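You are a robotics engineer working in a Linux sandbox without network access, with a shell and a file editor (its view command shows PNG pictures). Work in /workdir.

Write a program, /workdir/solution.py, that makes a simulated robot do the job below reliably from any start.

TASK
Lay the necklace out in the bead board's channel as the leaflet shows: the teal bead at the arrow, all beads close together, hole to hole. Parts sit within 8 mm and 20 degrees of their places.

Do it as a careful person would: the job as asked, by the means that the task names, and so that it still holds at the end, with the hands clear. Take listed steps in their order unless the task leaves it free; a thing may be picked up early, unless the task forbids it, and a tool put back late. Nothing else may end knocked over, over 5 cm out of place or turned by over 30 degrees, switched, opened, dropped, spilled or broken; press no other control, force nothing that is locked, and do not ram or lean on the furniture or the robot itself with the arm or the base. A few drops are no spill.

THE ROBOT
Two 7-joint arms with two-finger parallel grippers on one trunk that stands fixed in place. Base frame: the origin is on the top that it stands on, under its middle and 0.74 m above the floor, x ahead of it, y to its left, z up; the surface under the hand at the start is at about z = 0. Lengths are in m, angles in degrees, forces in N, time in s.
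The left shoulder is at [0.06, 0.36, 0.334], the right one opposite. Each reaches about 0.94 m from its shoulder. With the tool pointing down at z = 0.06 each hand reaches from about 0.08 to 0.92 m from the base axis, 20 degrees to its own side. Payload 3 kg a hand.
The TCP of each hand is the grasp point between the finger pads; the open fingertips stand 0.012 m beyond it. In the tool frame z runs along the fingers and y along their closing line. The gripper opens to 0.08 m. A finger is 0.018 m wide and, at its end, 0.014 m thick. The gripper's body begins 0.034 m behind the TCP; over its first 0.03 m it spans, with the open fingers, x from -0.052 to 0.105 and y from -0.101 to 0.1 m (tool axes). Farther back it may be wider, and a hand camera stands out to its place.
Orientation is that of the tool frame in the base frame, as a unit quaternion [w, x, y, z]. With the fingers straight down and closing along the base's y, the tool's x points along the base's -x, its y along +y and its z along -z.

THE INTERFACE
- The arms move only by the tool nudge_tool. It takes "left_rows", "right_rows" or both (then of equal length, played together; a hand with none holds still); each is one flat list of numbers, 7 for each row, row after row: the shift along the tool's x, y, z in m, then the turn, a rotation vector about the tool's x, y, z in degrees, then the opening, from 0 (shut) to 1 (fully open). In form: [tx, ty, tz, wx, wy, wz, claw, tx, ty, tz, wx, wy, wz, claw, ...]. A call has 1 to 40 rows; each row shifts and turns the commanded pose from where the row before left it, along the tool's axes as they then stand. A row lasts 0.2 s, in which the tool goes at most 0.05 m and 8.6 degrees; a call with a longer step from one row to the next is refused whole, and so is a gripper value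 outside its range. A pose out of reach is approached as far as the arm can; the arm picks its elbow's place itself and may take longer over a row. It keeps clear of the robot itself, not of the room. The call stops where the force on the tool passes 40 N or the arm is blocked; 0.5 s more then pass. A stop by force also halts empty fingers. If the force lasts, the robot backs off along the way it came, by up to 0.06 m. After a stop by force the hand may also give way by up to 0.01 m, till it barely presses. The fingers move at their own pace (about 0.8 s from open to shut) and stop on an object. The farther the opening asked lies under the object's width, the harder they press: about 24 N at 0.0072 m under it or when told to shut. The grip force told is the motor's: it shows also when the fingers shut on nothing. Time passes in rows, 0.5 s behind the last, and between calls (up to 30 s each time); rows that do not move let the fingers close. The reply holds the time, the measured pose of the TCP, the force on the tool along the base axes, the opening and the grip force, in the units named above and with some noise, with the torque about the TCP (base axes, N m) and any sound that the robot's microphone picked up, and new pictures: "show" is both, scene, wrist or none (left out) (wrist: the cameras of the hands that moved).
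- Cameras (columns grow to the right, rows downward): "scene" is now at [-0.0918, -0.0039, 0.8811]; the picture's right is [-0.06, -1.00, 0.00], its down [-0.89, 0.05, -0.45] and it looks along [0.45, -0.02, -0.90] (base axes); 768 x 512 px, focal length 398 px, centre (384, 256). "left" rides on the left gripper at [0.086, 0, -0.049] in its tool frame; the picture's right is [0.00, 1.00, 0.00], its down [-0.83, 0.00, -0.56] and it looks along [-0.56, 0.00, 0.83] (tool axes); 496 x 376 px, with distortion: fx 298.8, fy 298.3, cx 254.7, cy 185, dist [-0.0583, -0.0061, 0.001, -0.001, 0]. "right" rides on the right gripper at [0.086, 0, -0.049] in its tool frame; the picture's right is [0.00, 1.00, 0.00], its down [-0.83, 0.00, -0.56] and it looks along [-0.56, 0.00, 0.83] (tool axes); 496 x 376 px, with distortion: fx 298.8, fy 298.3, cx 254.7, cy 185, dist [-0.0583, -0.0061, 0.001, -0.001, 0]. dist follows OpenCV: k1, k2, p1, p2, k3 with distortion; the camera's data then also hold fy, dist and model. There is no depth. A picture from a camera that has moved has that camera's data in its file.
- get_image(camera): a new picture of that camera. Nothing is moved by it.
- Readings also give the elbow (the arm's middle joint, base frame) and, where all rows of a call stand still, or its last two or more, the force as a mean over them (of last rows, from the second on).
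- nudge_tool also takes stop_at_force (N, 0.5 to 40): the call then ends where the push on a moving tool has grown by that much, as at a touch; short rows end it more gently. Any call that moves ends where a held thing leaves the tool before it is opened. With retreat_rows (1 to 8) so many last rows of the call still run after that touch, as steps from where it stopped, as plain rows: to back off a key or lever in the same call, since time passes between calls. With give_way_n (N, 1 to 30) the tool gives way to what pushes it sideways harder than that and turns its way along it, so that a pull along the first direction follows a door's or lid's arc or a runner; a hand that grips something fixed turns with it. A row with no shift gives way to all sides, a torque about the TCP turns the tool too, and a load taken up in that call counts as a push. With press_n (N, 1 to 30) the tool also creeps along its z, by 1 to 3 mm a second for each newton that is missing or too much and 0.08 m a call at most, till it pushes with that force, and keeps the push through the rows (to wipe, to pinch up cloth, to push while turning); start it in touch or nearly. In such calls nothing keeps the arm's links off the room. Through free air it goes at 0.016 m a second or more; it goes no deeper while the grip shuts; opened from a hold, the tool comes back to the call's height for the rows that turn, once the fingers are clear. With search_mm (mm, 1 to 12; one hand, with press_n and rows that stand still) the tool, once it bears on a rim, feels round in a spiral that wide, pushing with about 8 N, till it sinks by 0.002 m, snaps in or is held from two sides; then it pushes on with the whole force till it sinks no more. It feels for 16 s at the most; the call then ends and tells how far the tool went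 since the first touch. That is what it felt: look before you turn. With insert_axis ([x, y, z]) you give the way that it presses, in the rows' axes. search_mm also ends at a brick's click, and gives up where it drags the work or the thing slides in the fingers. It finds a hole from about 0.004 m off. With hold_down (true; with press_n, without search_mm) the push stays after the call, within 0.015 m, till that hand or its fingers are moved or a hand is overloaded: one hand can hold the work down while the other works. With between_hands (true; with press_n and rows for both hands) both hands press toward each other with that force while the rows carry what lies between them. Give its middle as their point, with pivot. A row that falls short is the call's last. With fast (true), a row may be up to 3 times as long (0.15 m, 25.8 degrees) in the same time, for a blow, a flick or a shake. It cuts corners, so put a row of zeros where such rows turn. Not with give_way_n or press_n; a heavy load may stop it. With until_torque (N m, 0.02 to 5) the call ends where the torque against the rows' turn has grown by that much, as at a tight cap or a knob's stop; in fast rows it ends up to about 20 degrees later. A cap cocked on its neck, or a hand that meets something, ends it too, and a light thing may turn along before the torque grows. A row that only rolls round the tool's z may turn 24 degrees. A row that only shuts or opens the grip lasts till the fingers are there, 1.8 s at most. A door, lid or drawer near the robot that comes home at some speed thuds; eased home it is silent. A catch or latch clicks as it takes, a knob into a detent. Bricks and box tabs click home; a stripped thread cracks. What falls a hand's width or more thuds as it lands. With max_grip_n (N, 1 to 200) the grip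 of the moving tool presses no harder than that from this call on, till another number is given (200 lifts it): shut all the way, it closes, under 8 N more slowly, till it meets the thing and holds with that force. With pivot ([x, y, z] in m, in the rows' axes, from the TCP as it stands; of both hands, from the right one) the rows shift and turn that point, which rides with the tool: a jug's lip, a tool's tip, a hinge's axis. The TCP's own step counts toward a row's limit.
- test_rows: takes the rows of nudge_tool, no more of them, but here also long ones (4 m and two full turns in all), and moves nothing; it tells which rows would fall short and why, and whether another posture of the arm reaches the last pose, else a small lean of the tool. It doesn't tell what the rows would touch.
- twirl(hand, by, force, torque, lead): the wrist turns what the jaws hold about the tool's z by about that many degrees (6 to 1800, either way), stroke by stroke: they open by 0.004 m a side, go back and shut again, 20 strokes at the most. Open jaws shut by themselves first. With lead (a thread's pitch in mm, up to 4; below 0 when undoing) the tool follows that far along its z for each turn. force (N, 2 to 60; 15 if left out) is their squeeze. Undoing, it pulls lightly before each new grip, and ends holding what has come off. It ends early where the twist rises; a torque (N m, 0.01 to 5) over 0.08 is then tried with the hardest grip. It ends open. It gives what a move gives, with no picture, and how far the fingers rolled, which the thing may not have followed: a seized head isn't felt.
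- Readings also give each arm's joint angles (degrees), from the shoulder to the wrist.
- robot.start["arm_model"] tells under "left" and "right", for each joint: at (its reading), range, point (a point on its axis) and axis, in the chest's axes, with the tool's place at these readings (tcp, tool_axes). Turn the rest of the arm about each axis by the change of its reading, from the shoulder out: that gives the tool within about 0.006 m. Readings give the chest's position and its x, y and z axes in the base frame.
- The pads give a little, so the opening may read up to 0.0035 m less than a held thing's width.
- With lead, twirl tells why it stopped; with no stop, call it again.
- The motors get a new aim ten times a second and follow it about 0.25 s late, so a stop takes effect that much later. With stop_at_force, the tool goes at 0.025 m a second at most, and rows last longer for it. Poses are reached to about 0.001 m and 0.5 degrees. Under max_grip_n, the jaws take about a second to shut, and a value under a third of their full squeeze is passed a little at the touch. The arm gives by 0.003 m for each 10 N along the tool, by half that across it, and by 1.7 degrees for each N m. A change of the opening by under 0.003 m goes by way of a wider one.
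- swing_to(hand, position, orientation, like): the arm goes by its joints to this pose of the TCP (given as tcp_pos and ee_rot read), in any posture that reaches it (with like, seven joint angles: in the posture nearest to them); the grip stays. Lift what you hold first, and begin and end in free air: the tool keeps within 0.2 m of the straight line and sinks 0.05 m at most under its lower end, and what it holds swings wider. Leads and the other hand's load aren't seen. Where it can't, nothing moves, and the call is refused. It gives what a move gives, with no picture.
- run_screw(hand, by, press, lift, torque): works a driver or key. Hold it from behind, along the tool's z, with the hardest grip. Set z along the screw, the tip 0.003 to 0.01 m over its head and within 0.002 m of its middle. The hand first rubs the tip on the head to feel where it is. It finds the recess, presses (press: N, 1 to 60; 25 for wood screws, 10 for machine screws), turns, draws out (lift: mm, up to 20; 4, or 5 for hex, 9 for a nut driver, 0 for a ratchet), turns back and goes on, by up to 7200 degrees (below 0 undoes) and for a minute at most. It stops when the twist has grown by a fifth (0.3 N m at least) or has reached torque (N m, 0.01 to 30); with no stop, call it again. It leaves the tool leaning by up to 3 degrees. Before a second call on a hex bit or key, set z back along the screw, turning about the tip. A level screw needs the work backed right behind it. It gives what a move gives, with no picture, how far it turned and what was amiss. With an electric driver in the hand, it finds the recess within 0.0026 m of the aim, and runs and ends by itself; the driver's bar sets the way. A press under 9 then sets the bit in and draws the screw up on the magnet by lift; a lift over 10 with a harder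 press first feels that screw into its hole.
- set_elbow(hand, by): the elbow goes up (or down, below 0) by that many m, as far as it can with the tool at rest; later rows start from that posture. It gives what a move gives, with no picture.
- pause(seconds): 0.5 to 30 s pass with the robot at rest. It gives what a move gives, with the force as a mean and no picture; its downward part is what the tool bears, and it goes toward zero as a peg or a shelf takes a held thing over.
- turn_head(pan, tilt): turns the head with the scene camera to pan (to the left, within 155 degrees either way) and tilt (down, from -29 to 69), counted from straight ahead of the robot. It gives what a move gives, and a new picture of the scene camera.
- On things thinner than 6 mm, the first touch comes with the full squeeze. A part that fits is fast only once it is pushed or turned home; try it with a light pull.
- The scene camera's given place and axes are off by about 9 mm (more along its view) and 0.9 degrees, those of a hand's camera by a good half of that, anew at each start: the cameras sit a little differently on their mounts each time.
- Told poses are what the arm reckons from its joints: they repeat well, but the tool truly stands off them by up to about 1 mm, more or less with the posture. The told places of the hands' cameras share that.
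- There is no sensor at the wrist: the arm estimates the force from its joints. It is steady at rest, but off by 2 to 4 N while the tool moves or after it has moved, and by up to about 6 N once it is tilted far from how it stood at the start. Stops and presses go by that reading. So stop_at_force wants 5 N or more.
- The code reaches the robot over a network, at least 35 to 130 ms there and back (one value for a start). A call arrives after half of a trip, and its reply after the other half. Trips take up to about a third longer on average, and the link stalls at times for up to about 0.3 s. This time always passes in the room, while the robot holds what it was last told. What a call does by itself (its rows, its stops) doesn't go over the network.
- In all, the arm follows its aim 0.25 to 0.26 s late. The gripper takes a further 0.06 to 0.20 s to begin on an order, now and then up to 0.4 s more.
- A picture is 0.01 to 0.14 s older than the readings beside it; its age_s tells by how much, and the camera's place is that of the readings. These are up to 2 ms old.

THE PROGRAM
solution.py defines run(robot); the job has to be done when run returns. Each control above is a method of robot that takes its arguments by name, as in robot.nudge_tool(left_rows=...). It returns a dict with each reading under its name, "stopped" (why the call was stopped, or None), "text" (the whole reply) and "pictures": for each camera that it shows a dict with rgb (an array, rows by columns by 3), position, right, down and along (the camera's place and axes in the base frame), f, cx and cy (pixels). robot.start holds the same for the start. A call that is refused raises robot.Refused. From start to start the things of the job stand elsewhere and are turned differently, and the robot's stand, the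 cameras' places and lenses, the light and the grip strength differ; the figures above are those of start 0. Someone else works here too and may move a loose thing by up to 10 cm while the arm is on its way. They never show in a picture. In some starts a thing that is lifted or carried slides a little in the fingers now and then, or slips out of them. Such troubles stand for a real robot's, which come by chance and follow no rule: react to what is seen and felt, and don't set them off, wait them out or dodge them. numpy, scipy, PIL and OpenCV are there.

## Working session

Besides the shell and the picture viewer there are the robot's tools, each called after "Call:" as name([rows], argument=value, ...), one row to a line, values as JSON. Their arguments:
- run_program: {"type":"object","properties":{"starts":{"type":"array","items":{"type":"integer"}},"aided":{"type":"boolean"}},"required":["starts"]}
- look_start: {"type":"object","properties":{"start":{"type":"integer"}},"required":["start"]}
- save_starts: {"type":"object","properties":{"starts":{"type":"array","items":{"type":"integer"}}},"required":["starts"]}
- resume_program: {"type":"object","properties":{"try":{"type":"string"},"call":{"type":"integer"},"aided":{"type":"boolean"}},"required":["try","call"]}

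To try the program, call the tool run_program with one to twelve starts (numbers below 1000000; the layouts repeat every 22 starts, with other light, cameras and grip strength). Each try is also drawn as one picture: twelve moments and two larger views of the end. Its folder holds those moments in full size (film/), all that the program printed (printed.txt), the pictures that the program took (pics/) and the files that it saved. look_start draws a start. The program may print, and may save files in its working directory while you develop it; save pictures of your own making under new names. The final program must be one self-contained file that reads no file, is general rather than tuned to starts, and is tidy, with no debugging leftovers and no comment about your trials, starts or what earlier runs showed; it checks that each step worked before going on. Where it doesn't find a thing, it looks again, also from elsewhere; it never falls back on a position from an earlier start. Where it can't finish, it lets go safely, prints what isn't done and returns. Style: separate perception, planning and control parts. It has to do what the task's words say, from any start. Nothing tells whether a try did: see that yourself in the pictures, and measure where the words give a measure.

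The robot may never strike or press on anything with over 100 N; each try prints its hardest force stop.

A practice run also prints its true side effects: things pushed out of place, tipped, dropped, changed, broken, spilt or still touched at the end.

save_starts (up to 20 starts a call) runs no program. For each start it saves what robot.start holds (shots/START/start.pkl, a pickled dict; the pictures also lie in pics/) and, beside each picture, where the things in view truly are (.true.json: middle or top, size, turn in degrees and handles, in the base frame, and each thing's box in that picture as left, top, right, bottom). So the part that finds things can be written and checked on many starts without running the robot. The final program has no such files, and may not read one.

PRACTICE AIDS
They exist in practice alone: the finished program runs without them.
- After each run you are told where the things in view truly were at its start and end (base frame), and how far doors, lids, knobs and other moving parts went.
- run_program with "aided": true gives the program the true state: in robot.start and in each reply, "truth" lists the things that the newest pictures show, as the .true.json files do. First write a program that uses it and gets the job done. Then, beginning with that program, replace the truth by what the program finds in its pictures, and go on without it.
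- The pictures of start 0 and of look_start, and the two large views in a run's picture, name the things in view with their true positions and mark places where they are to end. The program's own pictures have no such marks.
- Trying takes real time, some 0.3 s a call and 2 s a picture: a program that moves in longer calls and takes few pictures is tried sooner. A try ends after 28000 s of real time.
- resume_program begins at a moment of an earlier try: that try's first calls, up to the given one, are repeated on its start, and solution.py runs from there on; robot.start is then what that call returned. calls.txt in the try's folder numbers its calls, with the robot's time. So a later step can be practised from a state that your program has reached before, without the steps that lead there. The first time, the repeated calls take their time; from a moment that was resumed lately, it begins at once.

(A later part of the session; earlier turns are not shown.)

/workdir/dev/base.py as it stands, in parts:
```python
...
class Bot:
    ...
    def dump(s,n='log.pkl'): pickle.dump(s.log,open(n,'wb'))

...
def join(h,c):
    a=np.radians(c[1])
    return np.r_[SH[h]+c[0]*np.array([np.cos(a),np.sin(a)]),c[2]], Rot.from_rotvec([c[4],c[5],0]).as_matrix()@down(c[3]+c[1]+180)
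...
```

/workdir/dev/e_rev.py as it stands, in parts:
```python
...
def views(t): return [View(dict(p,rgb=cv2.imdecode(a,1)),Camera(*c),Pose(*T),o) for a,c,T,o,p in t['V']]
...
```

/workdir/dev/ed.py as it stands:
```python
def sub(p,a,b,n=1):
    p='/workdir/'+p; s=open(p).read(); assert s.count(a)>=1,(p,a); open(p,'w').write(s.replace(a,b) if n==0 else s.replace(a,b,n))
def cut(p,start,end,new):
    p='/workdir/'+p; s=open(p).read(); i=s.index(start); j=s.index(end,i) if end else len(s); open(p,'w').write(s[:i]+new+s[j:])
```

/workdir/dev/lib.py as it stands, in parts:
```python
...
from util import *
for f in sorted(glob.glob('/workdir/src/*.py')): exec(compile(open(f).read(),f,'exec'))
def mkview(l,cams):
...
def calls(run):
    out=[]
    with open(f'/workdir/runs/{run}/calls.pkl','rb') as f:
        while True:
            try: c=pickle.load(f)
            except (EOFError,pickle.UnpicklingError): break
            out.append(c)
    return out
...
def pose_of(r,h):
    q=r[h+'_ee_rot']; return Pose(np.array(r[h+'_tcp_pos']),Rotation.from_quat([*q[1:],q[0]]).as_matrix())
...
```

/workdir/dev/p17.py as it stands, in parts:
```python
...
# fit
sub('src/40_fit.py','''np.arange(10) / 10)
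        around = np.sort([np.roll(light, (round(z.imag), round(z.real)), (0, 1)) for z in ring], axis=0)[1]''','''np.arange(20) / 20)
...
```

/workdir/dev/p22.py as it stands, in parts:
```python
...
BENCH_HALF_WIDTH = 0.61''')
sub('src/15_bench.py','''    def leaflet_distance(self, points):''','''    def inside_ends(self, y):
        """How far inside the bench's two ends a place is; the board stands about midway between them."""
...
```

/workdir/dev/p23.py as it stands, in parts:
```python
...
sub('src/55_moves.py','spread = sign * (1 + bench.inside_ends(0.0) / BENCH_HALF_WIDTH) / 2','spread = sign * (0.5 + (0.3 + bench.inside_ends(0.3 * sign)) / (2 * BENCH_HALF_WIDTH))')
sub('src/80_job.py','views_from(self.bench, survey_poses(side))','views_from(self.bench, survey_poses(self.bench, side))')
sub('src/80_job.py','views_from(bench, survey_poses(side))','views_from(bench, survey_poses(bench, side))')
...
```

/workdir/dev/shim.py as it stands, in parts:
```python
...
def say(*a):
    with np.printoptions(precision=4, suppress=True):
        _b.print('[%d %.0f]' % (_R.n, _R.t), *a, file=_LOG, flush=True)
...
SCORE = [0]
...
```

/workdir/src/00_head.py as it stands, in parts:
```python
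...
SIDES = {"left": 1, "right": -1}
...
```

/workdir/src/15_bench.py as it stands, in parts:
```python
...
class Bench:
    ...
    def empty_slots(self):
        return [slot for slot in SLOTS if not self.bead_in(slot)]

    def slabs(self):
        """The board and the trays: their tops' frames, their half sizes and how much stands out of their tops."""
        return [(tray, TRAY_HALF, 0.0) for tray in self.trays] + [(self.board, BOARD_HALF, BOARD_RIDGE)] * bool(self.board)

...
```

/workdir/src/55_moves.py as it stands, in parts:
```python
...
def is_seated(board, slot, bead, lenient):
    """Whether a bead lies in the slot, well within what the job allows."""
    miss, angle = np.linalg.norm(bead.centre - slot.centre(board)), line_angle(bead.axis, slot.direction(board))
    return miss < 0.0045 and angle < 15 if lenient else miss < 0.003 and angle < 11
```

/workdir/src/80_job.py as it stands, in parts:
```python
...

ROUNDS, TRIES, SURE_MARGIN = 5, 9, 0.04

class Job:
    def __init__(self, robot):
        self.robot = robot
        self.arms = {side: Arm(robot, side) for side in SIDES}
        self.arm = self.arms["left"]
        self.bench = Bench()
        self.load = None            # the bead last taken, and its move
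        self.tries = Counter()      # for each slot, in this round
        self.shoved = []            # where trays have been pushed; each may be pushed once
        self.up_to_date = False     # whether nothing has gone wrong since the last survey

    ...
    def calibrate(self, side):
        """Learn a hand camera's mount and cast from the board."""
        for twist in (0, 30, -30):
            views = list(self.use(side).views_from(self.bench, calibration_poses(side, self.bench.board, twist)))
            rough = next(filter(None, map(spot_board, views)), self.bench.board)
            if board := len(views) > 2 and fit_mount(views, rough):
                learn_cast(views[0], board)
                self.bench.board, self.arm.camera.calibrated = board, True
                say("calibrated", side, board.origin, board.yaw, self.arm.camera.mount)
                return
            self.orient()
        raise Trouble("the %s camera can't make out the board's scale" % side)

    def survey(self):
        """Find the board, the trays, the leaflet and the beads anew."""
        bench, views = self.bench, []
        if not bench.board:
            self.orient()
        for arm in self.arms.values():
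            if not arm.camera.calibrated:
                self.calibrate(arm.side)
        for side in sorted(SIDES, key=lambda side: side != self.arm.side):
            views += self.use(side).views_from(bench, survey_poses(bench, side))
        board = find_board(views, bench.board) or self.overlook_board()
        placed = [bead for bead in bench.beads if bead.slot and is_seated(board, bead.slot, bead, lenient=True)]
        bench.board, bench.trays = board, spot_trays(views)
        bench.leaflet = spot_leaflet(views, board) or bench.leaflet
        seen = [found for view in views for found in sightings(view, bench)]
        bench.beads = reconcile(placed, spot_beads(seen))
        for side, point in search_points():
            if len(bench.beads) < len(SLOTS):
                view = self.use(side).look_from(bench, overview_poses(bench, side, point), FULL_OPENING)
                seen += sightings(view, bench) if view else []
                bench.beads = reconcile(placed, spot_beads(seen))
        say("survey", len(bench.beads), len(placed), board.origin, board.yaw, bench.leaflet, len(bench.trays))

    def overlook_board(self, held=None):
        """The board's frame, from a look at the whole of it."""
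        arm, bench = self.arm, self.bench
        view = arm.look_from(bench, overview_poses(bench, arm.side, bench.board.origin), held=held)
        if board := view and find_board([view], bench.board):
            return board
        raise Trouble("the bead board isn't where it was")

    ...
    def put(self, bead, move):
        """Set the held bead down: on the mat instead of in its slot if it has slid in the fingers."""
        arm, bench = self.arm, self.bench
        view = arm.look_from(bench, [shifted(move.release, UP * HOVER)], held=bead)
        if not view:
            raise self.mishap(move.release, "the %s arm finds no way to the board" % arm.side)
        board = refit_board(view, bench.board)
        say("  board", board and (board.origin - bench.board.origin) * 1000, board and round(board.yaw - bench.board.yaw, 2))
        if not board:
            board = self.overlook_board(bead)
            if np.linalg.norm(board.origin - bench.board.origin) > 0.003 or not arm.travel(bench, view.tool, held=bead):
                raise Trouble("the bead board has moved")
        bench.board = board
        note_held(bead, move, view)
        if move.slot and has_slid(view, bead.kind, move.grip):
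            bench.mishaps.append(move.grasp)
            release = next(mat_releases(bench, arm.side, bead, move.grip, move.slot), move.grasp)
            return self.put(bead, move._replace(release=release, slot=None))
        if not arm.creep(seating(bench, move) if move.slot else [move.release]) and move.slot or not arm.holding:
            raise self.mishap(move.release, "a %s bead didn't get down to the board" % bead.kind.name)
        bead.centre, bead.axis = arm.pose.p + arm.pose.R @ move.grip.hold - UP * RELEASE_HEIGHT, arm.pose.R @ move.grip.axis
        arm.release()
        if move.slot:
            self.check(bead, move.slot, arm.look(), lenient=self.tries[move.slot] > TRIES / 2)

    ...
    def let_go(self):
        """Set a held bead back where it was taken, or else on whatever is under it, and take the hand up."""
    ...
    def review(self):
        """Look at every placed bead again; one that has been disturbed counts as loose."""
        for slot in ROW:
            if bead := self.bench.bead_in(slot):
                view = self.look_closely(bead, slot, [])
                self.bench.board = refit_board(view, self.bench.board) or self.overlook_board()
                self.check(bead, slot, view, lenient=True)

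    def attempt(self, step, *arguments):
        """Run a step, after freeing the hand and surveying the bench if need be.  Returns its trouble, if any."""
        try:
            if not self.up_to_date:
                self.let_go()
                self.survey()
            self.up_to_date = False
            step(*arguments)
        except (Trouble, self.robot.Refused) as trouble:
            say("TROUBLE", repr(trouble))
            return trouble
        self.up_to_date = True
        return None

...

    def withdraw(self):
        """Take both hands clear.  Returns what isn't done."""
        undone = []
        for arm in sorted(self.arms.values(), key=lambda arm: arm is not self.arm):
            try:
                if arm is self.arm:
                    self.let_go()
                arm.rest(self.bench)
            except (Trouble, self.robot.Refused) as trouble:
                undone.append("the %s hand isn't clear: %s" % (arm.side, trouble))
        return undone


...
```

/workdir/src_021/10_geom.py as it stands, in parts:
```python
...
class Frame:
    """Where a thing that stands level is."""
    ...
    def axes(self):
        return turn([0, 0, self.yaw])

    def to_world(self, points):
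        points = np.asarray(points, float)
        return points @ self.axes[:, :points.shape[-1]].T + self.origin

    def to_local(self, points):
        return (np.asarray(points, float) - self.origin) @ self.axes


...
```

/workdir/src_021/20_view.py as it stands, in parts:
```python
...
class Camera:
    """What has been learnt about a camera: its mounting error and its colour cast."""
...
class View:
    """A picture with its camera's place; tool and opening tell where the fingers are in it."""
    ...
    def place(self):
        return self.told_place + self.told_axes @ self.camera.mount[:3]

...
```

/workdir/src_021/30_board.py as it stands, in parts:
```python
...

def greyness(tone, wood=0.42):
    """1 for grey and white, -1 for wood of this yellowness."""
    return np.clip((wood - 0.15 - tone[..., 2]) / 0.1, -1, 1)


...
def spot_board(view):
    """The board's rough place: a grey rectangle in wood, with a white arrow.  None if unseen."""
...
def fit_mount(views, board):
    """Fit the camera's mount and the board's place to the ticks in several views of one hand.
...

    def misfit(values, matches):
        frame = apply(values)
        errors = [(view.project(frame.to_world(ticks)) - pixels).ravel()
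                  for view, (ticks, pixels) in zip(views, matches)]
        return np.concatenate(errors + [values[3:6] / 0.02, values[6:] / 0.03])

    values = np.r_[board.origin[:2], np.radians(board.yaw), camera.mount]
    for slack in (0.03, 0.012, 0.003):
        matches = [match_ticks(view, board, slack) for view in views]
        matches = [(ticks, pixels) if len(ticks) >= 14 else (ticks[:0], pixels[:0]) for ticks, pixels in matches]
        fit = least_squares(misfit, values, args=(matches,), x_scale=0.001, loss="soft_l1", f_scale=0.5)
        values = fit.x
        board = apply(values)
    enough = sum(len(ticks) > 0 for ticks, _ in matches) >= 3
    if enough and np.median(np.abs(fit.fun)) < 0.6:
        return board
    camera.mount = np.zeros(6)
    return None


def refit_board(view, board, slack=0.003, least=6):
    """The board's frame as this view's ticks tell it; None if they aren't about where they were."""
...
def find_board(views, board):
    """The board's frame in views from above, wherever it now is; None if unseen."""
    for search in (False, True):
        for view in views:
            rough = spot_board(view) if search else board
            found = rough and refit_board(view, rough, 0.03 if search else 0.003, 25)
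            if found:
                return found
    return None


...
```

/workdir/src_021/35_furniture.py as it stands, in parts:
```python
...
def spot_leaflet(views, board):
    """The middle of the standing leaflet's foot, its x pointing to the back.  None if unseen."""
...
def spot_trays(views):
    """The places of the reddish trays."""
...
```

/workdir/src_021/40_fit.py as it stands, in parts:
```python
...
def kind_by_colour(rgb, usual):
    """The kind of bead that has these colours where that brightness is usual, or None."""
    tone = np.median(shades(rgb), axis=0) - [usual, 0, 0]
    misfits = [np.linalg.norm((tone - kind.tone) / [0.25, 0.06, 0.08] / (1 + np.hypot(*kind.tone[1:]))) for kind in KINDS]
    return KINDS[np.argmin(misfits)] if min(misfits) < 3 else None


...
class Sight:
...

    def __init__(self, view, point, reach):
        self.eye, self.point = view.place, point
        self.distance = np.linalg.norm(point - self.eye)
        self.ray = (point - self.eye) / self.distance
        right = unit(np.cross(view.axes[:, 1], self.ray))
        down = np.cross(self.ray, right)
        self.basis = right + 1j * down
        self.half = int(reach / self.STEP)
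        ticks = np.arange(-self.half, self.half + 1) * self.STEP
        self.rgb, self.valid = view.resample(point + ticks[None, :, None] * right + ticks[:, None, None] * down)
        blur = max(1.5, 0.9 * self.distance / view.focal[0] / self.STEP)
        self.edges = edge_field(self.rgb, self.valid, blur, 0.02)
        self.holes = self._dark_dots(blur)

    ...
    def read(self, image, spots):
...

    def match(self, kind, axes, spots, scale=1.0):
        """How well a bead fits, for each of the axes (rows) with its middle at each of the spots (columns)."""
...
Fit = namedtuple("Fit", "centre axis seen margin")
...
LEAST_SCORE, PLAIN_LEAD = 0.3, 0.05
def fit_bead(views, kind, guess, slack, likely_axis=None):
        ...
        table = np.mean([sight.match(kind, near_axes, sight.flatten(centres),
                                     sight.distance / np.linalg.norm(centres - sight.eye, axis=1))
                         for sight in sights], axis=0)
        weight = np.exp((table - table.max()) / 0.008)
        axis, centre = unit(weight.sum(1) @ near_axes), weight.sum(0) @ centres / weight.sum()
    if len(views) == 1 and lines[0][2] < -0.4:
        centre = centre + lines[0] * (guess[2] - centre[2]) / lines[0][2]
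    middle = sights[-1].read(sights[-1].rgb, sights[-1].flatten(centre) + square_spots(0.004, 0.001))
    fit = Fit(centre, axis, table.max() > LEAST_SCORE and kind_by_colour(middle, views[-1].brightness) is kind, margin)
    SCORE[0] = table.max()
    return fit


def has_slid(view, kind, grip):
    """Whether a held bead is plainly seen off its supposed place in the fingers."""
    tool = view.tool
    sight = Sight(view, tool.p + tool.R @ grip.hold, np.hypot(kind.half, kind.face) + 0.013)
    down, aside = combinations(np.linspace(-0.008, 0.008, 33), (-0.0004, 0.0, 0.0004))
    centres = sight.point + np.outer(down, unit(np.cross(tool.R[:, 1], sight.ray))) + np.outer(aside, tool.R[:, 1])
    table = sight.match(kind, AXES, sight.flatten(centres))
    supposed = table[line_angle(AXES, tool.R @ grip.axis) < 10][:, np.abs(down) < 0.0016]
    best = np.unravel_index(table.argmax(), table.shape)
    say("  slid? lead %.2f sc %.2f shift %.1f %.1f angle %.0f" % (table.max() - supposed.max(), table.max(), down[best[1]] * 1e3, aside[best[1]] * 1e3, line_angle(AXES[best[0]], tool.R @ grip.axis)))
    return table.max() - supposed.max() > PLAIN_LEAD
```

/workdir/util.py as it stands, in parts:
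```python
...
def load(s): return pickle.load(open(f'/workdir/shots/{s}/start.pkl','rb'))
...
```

```bash
cd /workdir/dev; cat > p24.py <<'EOF'
from ed import *
sub('src/30_board.py','''    enough = sum(len(ticks) > 0 for ticks, _ in matches) >= 3
    if enough and np.median(np.abs(fit.fun)) < 0.6:
        return board
    camera.mount = np.zeros(6)
    return None
''','''    enough = sum(len(ticks) >= MOST_TICKS for ticks, _ in matches) >= 3
    return board if enough and np.median(np.abs(fit.fun)) < 0.6 else None


def learn_mount(views, board):
    """Fit a camera's mount, from one first guess after another.  Returns the board's frame, or None."""
    camera = views[0].camera
    for view in views[:2]:
        for ahead in (0.0, 0.018, -0.018):
            camera.mount = np.array([0.0, 0.0, ahead, 0.0, 0.0, 0.0])
            if found := fit_mount(views, spot_board(view) or board):
                return found
    camera.mount = np.zeros(6)
    return None
''')
sub('src/30_board.py','for slack in (0.03, 0.012, 0.003):','for slack in (0.03, 0.02, 0.008, 0.003):')
sub('src/30_board.py','0.03 if search else 0.003, 25)','0.03 if search else 0.003, MOST_TICKS)')
sub('src/30_board.py','def greyness(','MOST_TICKS = 25    # more than a wrongly turned board can share with the scale\n\n\ndef greyness(')
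sub('src/80_job.py','''            rough = next(filter(None, map(spot_board, views)), self.bench.board)
            if board := len(views) > 2 and fit_mount(views, rough):''','''            if board := len(views) > 2 and learn_mount(views, self.bench.board):''')
EOF
python p24.py; cat > mk_cal.py <<'EOF'
from lib import *
out=[]
for run in sorted(os.listdir('../runs')):
    if run[:3]<'021': continue
    f=open(f'../runs/{run}/calls.pkl','rb'); C=[pickle.load(f) for i in range(45)]
    for side in SIDES:
        ns=[i for i,c in enumerate(C) if c[0]=='get_image' and c[1]['camera']==side][:5]
        out.append((run,side,[(C[n][2]['pictures'][side],pose_of(C[n-1][2],side),C[n-1][2][side+'_opening']) for n in ns]))
pickle.dump(out,open('cal.pkl','wb')); print(len(out))
EOF
python mk_cal.py; cat > e_mount.py <<'EOF'
from lib import *
import time
D=pickle.load(open('cal.pkl','rb')); part=int(sys.argv[1]); rng=np.random.default_rng(part)
for run,side,P in D[part::2]:
    cam=Camera(); V=[View(dict(p,rgb=cv2.imdecode(p['rgb'],1)),cam,t,o) for p,t,o in P]
    b0=learn_mount(V,Frame(np.array([.3,0,.02]),-90.))
    if not b0: print(run,side,'BASE FAIL'); continue
    true=[(v.place,v.axes) for v in V]; res=[]
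    for k in range(2):
        m=np.r_[rng.normal(0,.007,2),rng.choice([-1,1])*rng.uniform(.015,.032),rng.normal(0,.011,3)]
        for v,(p,a) in zip(V,true):
            v.told_axes=a@cv2.Rodrigues(m[3:])[0].T; v.told_place=p-v.told_axes@m[:3]
        t=time.time(); b=learn_mount(V,Frame(b0.origin+[.012,-.012,0],b0.yaw+2))
        res.append('%s %s %.0fs'%((m*1e3).round(0).astype(int),'ok %.1f'%(np.abs(cam.mount-m).max()*1e3) if b else 'FAIL',time.time()-t))
    print(run[4:],side[0],' | '.join(res),flush=True)
EOF
(timeout 550 python e_mount.py 0 > /tmp/a.txt & timeout 550 python e_mount.py 1 > /tmp/b.txt; wait; cat /tmp/a.txt /tmp/b.txt)
```

```text
38
start44 l [  1  -1 -15  -6   4  14] ok 0.4 1s | [  7  -5 -31  -7   0 -26] ok 0.3 1s
start49 l [-2 -9 30 -3  5 11] ok 0.4 2s | [ -1  10 -26   4  10   1] ok 0.2 1s
start51 l [ -5  -6 -26 -11  -2  -2] ok 0.1 2s | [ 4  2 20 -7 -1  9] ok 0.3 1s
start58 l [ 10  -9 -25   9   3  -3] ok 0.0 1s | [ 10  14 -16  14   4 -13] ok 0.2 1s
start65 l [  0   5  18   5   8 -13] ok 0.4 1s | [ -5  -3 -18  19  -5   4] ok 0.1 1s
start75 l [ -2  11  21 -24   1   8] ok 0.4 1s | [  7  -4  23   6  20 -15] ok 0.1 1s
start68 l [-5  7 23  2 -7 -4] ok 0.2 1s | [-8 -9 31  6 14 -8] ok 0.1 1s
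start70 l [ 12  -2 -32  -8   3  11] ok 0.1 1s | [  1  -4  23 -15   6  11] ok 0.0 1s
start72 l [ -1  -8  31  -8   7 -25] ok 0.4 2s | [  3  -4 -15  -1   2   8] ok 0.0 1s
start76 l [-5 10 21 13  9  9] ok 0.2 1s | [  1 -10 -30  -8 -16   3] ok 0.1 1s
start77 l [ -4  -7 -20   4  15   0] ok 0.0 2s | [  7  10  24 -26  14   4] ok 0.1 3s
start80 l [  3   3  29  -4 -21  -1] ok 0.1 3s | [ -6   8 -26   1  -9  -6] ok 0.1 1s
start78 l [  0 -10 -21 -13 -26   6] ok 0.1 2s | [ -2  -4 -20  20  -1   1] ok 0.2 2s
start81 l [-10  12  18   1  10   4] ok 0.1 2s | [  4  -1 -28  11 -21  -3] ok 0.1 2s
start83 l [-1 -7 22 -5  6 -5] ok 0.3 1s | [ 10   2 -24 -21 -14  12] ok 0.1 1s
start84 l [ 0 -2 25 -6 -5  6] ok 0.2 3s | [-5 -4 25  8  9 -5] ok 0.1 3s
023_start85 left BASE FAIL
start86 l [ 1 -9 16  1 25 -9] ok 0.2 2s | [  4  -1  31   0  -6 -10] ok 0.1 3s
start98 l [21 -1 18  7 -6 15] ok 0.2 1s | [  7  -1 -28 -11  -8 -16] ok 0.3 1s
start44 r [  2   6 -31  10   5  -6] ok 0.1 1s | [  4   3 -15   0   6  -8] ok 0.2 1s
start49 r [ -1  -3 -17  -3  -9  -3] ok 0.2 1s | [  0  -2 -23  11 -30 -21] ok 0.4 1s
start51 r [ -1  -3  31  -1  23 -12] ok 0.2 3s | [ -3  14 -31   7  -6 -18] ok 0.2 1s
start58 r [  1   1  25  -1 -10  -1] ok 0.0 3s | [ 1  0 18  7 10  4] ok 0.1 1s
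start65 r [ -6   5 -16 -12  10   0] ok 0.2 1s | [ -9  -2 -15   3 -11 -12] ok 0.0 1s
start75 r [  1  -3  29 -18   3  13] ok 0.2 3s | [-2 -6 25  3 10 -4] ok 0.2 1s
start68 r [-10  -1 -19   2 -18 -13] ok 0.3 1s | [ 6  5 18  0  5  5] ok 0.1 1s
start70 r [  6   2  19  12 -25  -2] ok 0.1 1s | [  0 -10 -26  -7   9  -1] ok 0.2 1s
start72 r [  5   9  18 -17  19  -1] ok 0.1 1s | [-5  1 28  9  0  0] ok 0.1 3s
start76 r [ -5   3  25  17 -17 -27] ok 0.4 3s | [  4  18 -17 -14   6  -9] ok 0.3 1s
start77 r [ -4  -2 -28   3  -2  -9] ok 0.3 2s | [ -2  -7  24 -12 -12  16] ok 0.2 3s
start80 r [  0   0 -20  -3   5   3] ok 0.1 2s | [ -8   6  20 -12 -10  -4] ok 0.0 1s
start78 r [11 -8 32  0 10 -3] ok 0.1 3s | [ -4   2 -31   7  22   2] ok 0.2 2s
start81 r [ -4  -1  21   0   2 -18] ok 0.0 3s | [  6  -4 -28   7  14   5] ok 0.2 2s
start83 r [  1  -7 -19  10 -13  -9] ok 0.4 2s | [  1 -11  28  -5  13  11] ok 0.0 3s
start84 r [-19   0 -25   2   6 -12] ok 0.1 2s | [ 13  14 -25   4  -7   0] ok 0.0 2sTraceback (most recent call last):
  File "/workdir/dev/e_mount.py", line 6, in <module>
    b0=learn_mount(V,Frame(np.array([.3,0,.02]),-90.))
  File "/workdir/src/30_board.py", line 117, in learn_mount
    camera = views[0].camera
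             ~~~~~^^^
IndexError: list index out of range
```

```bash
cd /workdir/dev; cat > p25.py <<'EOF'
from ed import *
sub('src/15_bench.py','''    def slabs(self):''','''    def set_board(self, board):
        """Take the board to be here, with the placed beads on it."""
        for bead in self.beads:
            if bead.slot:
                bead.centre = board.to_world(self.board.to_local(bead.centre))
                bead.axis = board.axes @ self.board.axes.T @ bead.axis
        self.board = board

    def slabs(self):''')
sub('src/80_job.py','''        board = find_board(views, bench.board) or self.overlook_board()
        placed = [bead for bead in bench.beads if bead.slot and is_seated(board, bead.slot, bead, lenient=True)]
        bench.board, bench.trays = board, spot_trays(views)
        bench.leaflet = spot_leaflet(views, board) or bench.leaflet
''','''        bench.set_board(find_board(views, bench.board) or self.overlook_board())
        bench.trays, bench.leaflet = spot_trays(views), spot_leaflet(views, bench.board) or bench.leaflet
        placed = [bead for bead in bench.beads if bead.slot and is_seated(bench.board, bead.slot, bead, lenient=True)]
''')
sub('src/80_job.py','len(placed), board.origin, board.yaw','len(placed), bench.board.origin, bench.board.yaw')
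sub('src/80_job.py','''        bench.board = board
        note_held''','''        bench.set_board(board)
        note_held''')
sub('src/80_job.py','self.bench.board = refit_board(view, self.bench.board) or self.overlook_board()','self.bench.set_board(refit_board(view, self.bench.board) or self.overlook_board())')
sub('src/80_job.py','ROUNDS, TRIES, SURE_MARGIN = 5, 9, 0.04','''ROUNDS, TRIES, STEPS, SURVEY_TRIES = 4, 9, 110, 4
SURE_MARGIN = 0.04


class GiveUp(Exception):
    """There is no point in trying any longer."""''')
sub('src/80_job.py','''        self.shoved = [] ''','''        self.steps = 0              # in all
        self.shoved = [] ''')
cut('src/80_job.py','    def attempt(self','    def withdraw(self','''    def start_afresh(self):
        """Free the hand and survey the bench."""
        for tries_left in reversed(range(SURVEY_TRIES)):
            try:
                self.let_go()
                return self.survey()
            except (Trouble, self.robot.Refused) as trouble:
                say("TROUBLE", repr(trouble))
                if not tries_left:
                    raise GiveUp(trouble) from trouble

    def attempt(self, step, *arguments):
        """Run a step, starting afresh if the last one failed.  Returns its trouble, if any."""
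        self.steps += 1
        if self.steps > STEPS:
            raise GiveUp("too many steps came to nothing")
        if not self.up_to_date:
            self.start_afresh()
        try:
            step(*arguments)
        except (Trouble, self.robot.Refused) as trouble:
            say("TROUBLE", repr(trouble))
            self.up_to_date = False
            return trouble
        self.up_to_date = True
        return None

    def fill_slots(self):
        """Fill the empty slots in the leaflet's order, passing over one that has had its tries."""
        self.tries = Counter()
        while slots := [slot for slot in self.bench.empty_slots() if self.tries[slot] < TRIES]:
            trouble = self.attempt(self.advance, slots[0])
            self.tries[slots[0]] += 4 if isinstance(trouble, NoWay) else 1

    def lay_out(self):
        """Fill the slots until a review finds all beads in place.  Returns what isn't done."""
        try:
            for _ in range(ROUNDS):
                self.fill_slots()
                say("REVIEW")
                trouble = self.attempt(self.review)
                if not trouble and not self.bench.empty_slots():
                    break
        except GiveUp as reason:
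            trouble = reason
        undone = ["%s isn't in place" % slot.name for slot in self.bench.empty_slots()]
        return undone + (["the row isn't checked: %s" % trouble] if trouble else [])

''')
EOF
python p25.py; sed -n '/^    def calibrate/,/^    def inspect/p' ../src/80_job.py; grep -n "refused" ../runs/023_start84/log.txt | cut -c1-170; sed -n '/^\[195/,/^\[360/p' ../runs/023_start84/log.txt | cut -c1-160 | head -50
```

```text
    def calibrate(self, side):
        """Learn a hand camera's mount and cast from the board."""
        for twist in (0, 30, -30):
            views = list(self.use(side).views_from(self.bench, calibration_poses(side, self.bench.board, twist)))
            if board := len(views) > 2 and learn_mount(views, self.bench.board):
                learn_cast(views[0], board)
                self.bench.board, self.arm.camera.calibrated = board, True
                say("calibrated", side, board.origin, board.yaw, self.arm.camera.mount)
                return
            self.orient()
        raise Trouble("the %s camera can't make out the board's scale" % side)

    def survey(self):
        """Find the board, the trays, the leaflet and the beads anew."""
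        bench, views = self.bench, []
        if not bench.board:
            self.orient()
        for arm in self.arms.values():
            if not arm.camera.calibrated:
                self.calibrate(arm.side)
        for side in sorted(SIDES, key=lambda side: side != self.arm.side):
            views += self.use(side).views_from(bench, survey_poses(bench, side))
        bench.set_board(find_board(views, bench.board) or self.overlook_board())
        bench.trays, bench.leaflet = spot_trays(views), spot_leaflet(views, bench.board) or bench.leaflet
        placed = [bead for bead in bench.beads if bead.slot and is_seated(bench.board, bead.slot, bead, lenient=True)]
        seen = [found for view in views for found in sightings(view, bench)]
        bench.beads = reconcile(placed, spot_beads(seen))
        for side, point in search_points():
            if len(bench.beads) < len(SLOTS):
                view = self.use(side).look_from(bench, overview_poses(bench, side, point), FULL_OPENING)
                seen += sightings(view, bench) if view else []
                bench.beads = reconcile(placed, spot_beads(seen))
        say("survey", len(bench.beads), len(placed), bench.board.origin, bench.board.yaw, bench.leaflet, len(bench.trays))

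    def overlook_board(self, held=None):
        """The board's frame, from a look at the whole of it."""
        arm, bench = self.arm, self.bench
        view = arm.look_from(bench, overview_poses(bench, arm.side, bench.board.origin), held=held)
        if board := view and find_board([view], bench.board):
            return board
        raise Trouble("the bead board isn't where it was")

    def inspect(self, bead, slot, likely_axis=None):
62:[302 437]   refused r g-30 r-31 k10 a0 d3 True True right hand would fall short: row 11 (row 11: the arm would meet the robot's body; short by 0.004 m and 0.0 degrees;
63:[303 437]   refused r g-35 r-36 k10 a0 d3 True True right hand would fall short: row 1, 2 (row 1: the arm would meet the robot's body; short by 0.002 m and 7.0 degrees
64:[304 437]   refused r g-30 r-31 k10 a0 d3 True True right hand would fall short: row 11, 23, 24, 25 (row 11: the arm would meet the robot's body; short by 0.004 m and 
65:[305 437]   refused r g-30 r-25 k10 a-3 d4 True True right hand would fall short: row 12 (row 12: the arm would meet the robot's body; short by 0.015 m and 0.0 degrees
66:[306 437]   refused r g-30 r-25 k10 a-3 d4 True True right hand would fall short: row 12 (row 12: the arm would meet the robot's body; short by 0.015 m and 0.0 degrees
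73:[350 499]   refused r g-30 r-31 k10 a0 d3 True True right hand would fall short: row 11 (row 11: the arm would meet the robot's body; short by 0.007 m and 0.0 degrees;
74:[351 499]   refused r g-30 r-10 k60 a-3 d4 True True right hand would fall short: row 1, 2 (row 1: the arm would meet the robot's body; short by 0.004 m and 3.0 degree
75:[352 499]   refused r g-30 r-10 k60 a-3 d4 True True right hand would fall short: row 1, 2 (row 1: the arm would meet the robot's body; short by 0.004 m and 3.0 degree
76:[353 499]   refused r g-30 r-15 k50 a0 d4 True True right hand would fall short: row 1, 2, 3 (row 1: the arm would meet the robot's body; short by 0.003 m and 3.0 degr
77:[354 499]   refused r g-30 r-15 k50 a0 d4 True True right hand would fall short: row 1, 2, 3 (row 1: the arm would meet the robot's body; short by 0.003 m and 3.0 degr
155:[562 799]   refused l g-15 r-16 k10 a0 d3 True True left hand would fall short: row 24, 25, 26, 27 (row 24: the arm would meet the robot's body; short by 0.009 m and 
[195 275]   hover red l n1 sc 0.99 m 0.38 d(-0.0 0.3 -0.1) da 1 el 1 | err(0.2 0.2 -0.5) yaw 1
[197 279]   shut -0.1 [-0.1752 -0.0947 -0.4392]
[202 286]   board [-0.2488 -0.1961  0.    ] -0.02
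[203 287] STOPPED stopped in row 1 (left hand): the held thing left the tool; the commanded pose is now the measured one
[203 287] TROUBLE Trouble("a red bead didn't get down to the board")
[234 320] survey 19 3 [ 0.2908 -0.01    0.02  ] -90.35088009682589 Frame(origin=array([ 0.504, -0.06 ,  0.   ]), yaw=-8.0) 2
[237 329]   inspect red r n1 sc 0.99 m 0.24 d(0.5 -0.2 0.0) el 89 | err(-0.2 -1.0 0.2) yaw 6
[240 333]   inspect red r n2 sc 0.99 m 0.38 d(0.2 0.5 -0.7) da 1 el 90 | err(-0.0 -0.6 -0.5) yaw 52
[244 341] MOVE the red bead on the right  l g50 r-38 k0 a0 d3 [ 0.3425 -0.0397  0.0383]
[247 346]   hover red l n1 sc 1.00 m 0.31 d(-1.1 -0.0 0.0) da 2 el 88 | err(-1.1 -0.6 -0.5) yaw -46
[249 350]   shut 0.0 [-0.6588  0.1473 -0.1652]
[254 358]   board [-0.8489  0.7344  0.    ] 0.02
[254 358]   held truth [ 0.6 -0.3 -0.8] yaw 0
[254 358]   slid? lead 0.00 sc 0.72 shift 0.5 0.4 angle 4
[259 364]   check red l n1 sc 1.03 m 0.29 d(0.5 -0.1 0.2) da 2 el 0 | err(-0.3 1.0 -0.1) yaw -1 | along 0.1 across 0.8 angle 1
[265 384]   UNSEEN inspect red r n1 sc 0.18 m 0.10 d(3.2 -3.6 0.0) el 4
[265 384] TROUBLE Trouble("a red bead isn't where it was")
[293 416] survey 19 4 [ 0.2909 -0.0101  0.02  ] -90.26934429892114 Frame(origin=array([ 0.504, -0.06 ,  0.   ]), yaw=-8.0) 2
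[298 432]   inspect red r n1 sc 0.93 m 0.21 d(-0.2 0.8 0.0) el 1 | err(0.3 0.7 -0.1) yaw -0
[301 437]   inspect red r n2 sc 0.86 m 0.29 d(-0.1 -0.1 -0.0) da 1 el 1 | err(0.2 0.6 -0.1) yaw 1
[302 437]   refused r g-30 r-31 k10 a0 d3 True True right hand would fall short: row 11 (row 11: the arm would meet the robot's body; short by 0.004 m and 0.0 d
[303 437]   refused r g-35 r-36 k10 a0 d3 True True right hand would fall short: row 1, 2 (row 1: the arm would meet the robot's body; short by 0.002 m and 7.0 
[304 437]   refused r g-30 r-31 k10 a0 d3 True True right hand would fall short: row 11, 23, 24, 25 (row 11: the arm would meet the robot's body; short by 0.004
[305 437]   refused r g-30 r-25 k10 a-3 d4 True True right hand would fall short: row 12 (row 12: the arm would meet the robot's body; short by 0.015 m and 0.0 
[306 437]   refused r g-30 r-25 k10 a-3 d4 True True right hand would fall short: row 12 (row 12: the arm would meet the robot's body; short by 0.015 m and 0.0 
[307 437] MOVE the red bead on the left VIA MAT r g-30 r-25 k20 a0 d4 [0.118  0.245  0.0184]
[310 444]   hover red r n1 sc 0.89 m 0.23 d(-0.4 0.6 0.0) da 1 el 0 | err(-0.2 1.2 -0.1) yaw 0
[311 446] TROUBLE Trouble('the fingers met something beside a red bead')
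[340 479] survey 19 4 [ 0.2906 -0.0097  0.02  ] -90.23727553554842 Frame(origin=array([ 0.504, -0.06 ,  0.   ]), yaw=-8.0) 2
[345 496]   inspect red r n1 sc 0.92 m 0.21 d(0.1 -0.9 0.0) el 0 | err(0.7 -0.6 0.7) yaw -0
[349 499]   inspect red r n2 sc 0.82 m 0.22 d(-0.3 1.1 -0.7) da 2 el 1 | err(0.4 0.5 -0.1) yaw 1
[350 499]   refused r g-30 r-31 k10 a0 d3 True True right hand would fall short: row 11 (row 11: the arm would meet the robot's body; short by 0.007 m and 0.0 d
[351 499]   refused r g-30 r-10 k60 a-3 d4 True True right hand would fall short: row 1, 2 (row 1: the arm would meet the robot's body; short by 0.004 m and 3.0
[352 499]   refused r g-30 r-10 k60 a-3 d4 True True right hand would fall short: row 1, 2 (row 1: the arm would meet the robot's body; short by 0.004 m and 3.0
[353 499]   refused r g-30 r-15 k50 a0 d4 True True right hand would fall short: row 1, 2, 3 (row 1: the arm would meet the robot's body; short by 0.003 m and 3
[354 499]   refused r g-30 r-15 k50 a0 d4 True True right hand would fall short: row 1, 2, 3 (row 1: the arm would meet the robot's body; short by 0.003 m and 3
[355 499] MOVE the red bead on the left VIA MAT r g-30 r-25 k0 a-5 d3 [0.1164 0.2397 0.0172]
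[359 507]   hover red r n1 sc 0.96 m 0.31 d(-0.2 0.6 0.0) da 2 el 1 | err(0.2 1.1 -0.1) yaw -0
[361 512]   shut 0.0 [-0.0937  0.5909  0.5971]
[366 518]   board [-0.3226 -0.0144  0.    ] 0.06
[366 518]   held truth [-0.  -0.8 -0.1] yaw 0
[374 527]   inspect red r n1 sc 0.99 m 0.29 d(2.0 -1.5 0.0) da 8 el 1 | err(0.7 -0.1 0.8) yaw -1
[377 533]   inspect red r n2 sc 0.93 m 0.37 d(-0.4 -0.0 -0.4) da 2 el 0 | err(0.3 -0.2 0.3) yaw 1
[378 533] MOVE the red bead on the left  r g0 r0 k0 a0 d6 [ 0.3023 -0.0112  0.0383]
[381 538]   hover red r n1 sc 0.95 m 0.32 d(0.5 -0.1 0.0) da 1 el 0 | err(0.7 -0.3 0.3) yaw -1
[383 543]   shut -0.1 [0.4312 0.1705 0.6657]
[388 547]   board [0.9219 0.0907 0.    ] 0.03
[388 547]   held truth [-0.4  0.1  1. ] yaw 0
[388 547]   slid? lead 0.00 sc 0.61 shift 1.0 0.4 angle 5
[393 554]   check red r n1 sc 0.92 m 0.29 d(0.4 -0.4 -0.2) da 0 el 0 | err(0.8 0.1 -0.1) yaw -0 | along -0.2 across 0.1 angle 0
```

```bash
cd /workdir/dev; cat > p26.py <<'EOF'
from ed import *
sub('src/40_fit.py','''    fit = Fit(centre, axis, table.max() > LEAST_SCORE and kind_by_colour(middle, views[-1].brightness) is kind, margin)
    SCORE[0] = table.max()
    return fit
''','''    SCORE[0] = table.max()
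    return Fit(centre, axis, table.max() > LEAST_SCORE and kind_by_colour(middle, views[-1].brightness) is kind, margin)
''')
sub('src/40_fit.py','''    best = np.unravel_index(table.argmax(), table.shape)
    say(''','''    say(best := np.unravel_index(table.argmax(), table.shape), ''')
EOF
python p26.py; cat > build.py <<'EOF'
import glob,re,ast
s=''.join(open(f).read() for f in sorted(glob.glob('/workdir/src/*.py')))
s=''.join(l for l in s.splitlines(True) if not re.match(r'\s*((say|note|note_move|note_held)\(|SCORE\[0\])',l))
s=re.sub(r'\n{4,}','\n\n\n',s)
ast.parse(s); assert not re.search(r'\b(say|note|note_move|note_held|move_text)\(|SCORE\[',s)
open('/workdir/final.py','w').write(s)
print(len(s.splitlines()),'lines')
for i,l in enumerate(s.splitlines(),1):
    if len(l)>120: print(i,len(l),l)
# unused / undefined names
t=ast.parse(s); import builtins
loads={n.id for n in ast.walk(t) if isinstance(n,ast.Name) and isinstance(n.ctx,ast.Load)}|{n.attr for n in ast.walk(t) if isinstance(n,ast.Attribute)}
defs={n.id for n in ast.walk(t) if isinstance(n,ast.Name) and isinstance(n.ctx,ast.Store)}|{n.name for n in ast.walk(t) if isinstance(n,(ast.FunctionDef,ast.ClassDef))}|{a.arg for a in ast.walk(t) if isinstance(a,ast.arg)}|{(a.asname or a.name) for n in ast.walk(t) if isinstance(n,(ast.Import,ast.ImportFrom)) for a in n.names}|{n.name for n in ast.walk(t) if isinstance(n,ast.ExceptHandler)}
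print('unused',defs-loads-{None,'_','run','__init__'})
print('undefined',{n.id for n in ast.walk(t) if isinstance(n,ast.Name) and isinstance(n.ctx,ast.Load)}-defs-set(dir(builtins)))
for f in ast.walk(t):
    if isinstance(f,ast.FunctionDef):
        st={n.id for n in ast.walk(f) if isinstance(n,ast.Name) and isinstance(n.ctx,ast.Store)}|{a.arg for a in f.args.args}
        ld={n.id for n in ast.walk(f) if isinstance(n,ast.Name) and isinstance(n.ctx,ast.Load)}
        if st-ld-{'_','self'}: print('unused in',f.name,st-ld-{'_','self'})
EOF
python build.py
```

```text
1837 lines
196 126         return "the %s bead%s" % (self.kind.name, "" if not self.arc else " on the right" if self.way > 0 else " on the left")
267 123         return [(tray, TRAY_HALF, 0.0) for tray in self.trays] + [(self.board, BOARD_HALF, BOARD_RIDGE)] * bool(self.board)
707 122     misfits = [np.linalg.norm((tone - kind.tone) / [0.25, 0.06, 0.08] / (1 + np.hypot(*kind.tone[1:]))) for kind in KINDS]
800 132         end = HOLE_WEIGHT * self.read(self.holes, face[..., 0]) - FACE_WEIGHT * np.abs(self.read(self.edges, face[..., 1:])).mean(2)
922 123         near = [np.linalg.norm(np.cross(found.ray, first.point - found.eye)) < first.kind.radius + 0.003 for found in seen]
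931 122         if vote > 0.1 and sum(other.kind is bead.kind for other in beads) < sum(slot.kind is bead.kind for slot in SLOTS):
1003 121     return np.stack([np.hypot(offset[..., 0], offset[..., 1]), bearing, pose.p[..., 2], twist, lean.real, lean.imag], -1)
1037 123         rows = 8 * max(np.linalg.norm(probe[:, :3], axis=1).max() / step, np.linalg.norm(probe[:, 3:], axis=1).max() / 8.0)
1136 122             for distance, around, pitch in ((0.33, 0, 34), (0.25, 70, 20), (0.15, 0, 0), (0.25, -60, 20), (0.2, -140, 0))]
1158 121     return roomy_poses(bench, poses, np.where(hidden, np.inf, strain(side, poses) - pitch / 25), FULL_OPENING, yaw // 45)
1162 124     """Poses for a close look at a bead, best first: unlike the earlier views, and into its hole unless it is in the row."""
1187 121         stances = np.flatnonzero(np.isfinite(strain(side, pose_with(bead.centre, 0.006 * UP, tool_axes(yaws, pitches)))))
1276 123     cost = grasps.cost + 1.5 * np.sin(np.radians(2 * grasps.askew)) ** 2 + ((rise / 0.3) ** 2 + (PITCHES / 30) ** 2).min(1)
1310 127     gaps = {other: np.linalg.norm(other.centre - bead.centre) for other in bench.beads if other is not bead and not other.slot}
1402 121         return Pose(np.array(self.readings[self.side + "_tcp_pos"], float), Rotation.from_quat([x, y, z, w]).as_matrix())
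1505 133             if hand_room(bench, pose.pick(np.newaxis), FULL_OPENING, FULL_OPENING)[0] > 0 and self.travel(bench, pose, FULL_OPENING):
1647 121                 if view := arm.look_from(self.bench, viewpoints(self.bench, side, bead, arm.aim, earlier), LOOK_OPENING):
1704 124         bead.centre, bead.axis = arm.pose.p + arm.pose.R @ move.grip.hold - UP * RELEASE_HEIGHT, arm.pose.R @ move.grip.axis
1740 122                     if arm.travel(self.bench, shifted(first, UP * HOVER), FULL_OPENING) and arm.can_follow([first, last]):
unused {'at_height', 'sees'}
undefined set()
```

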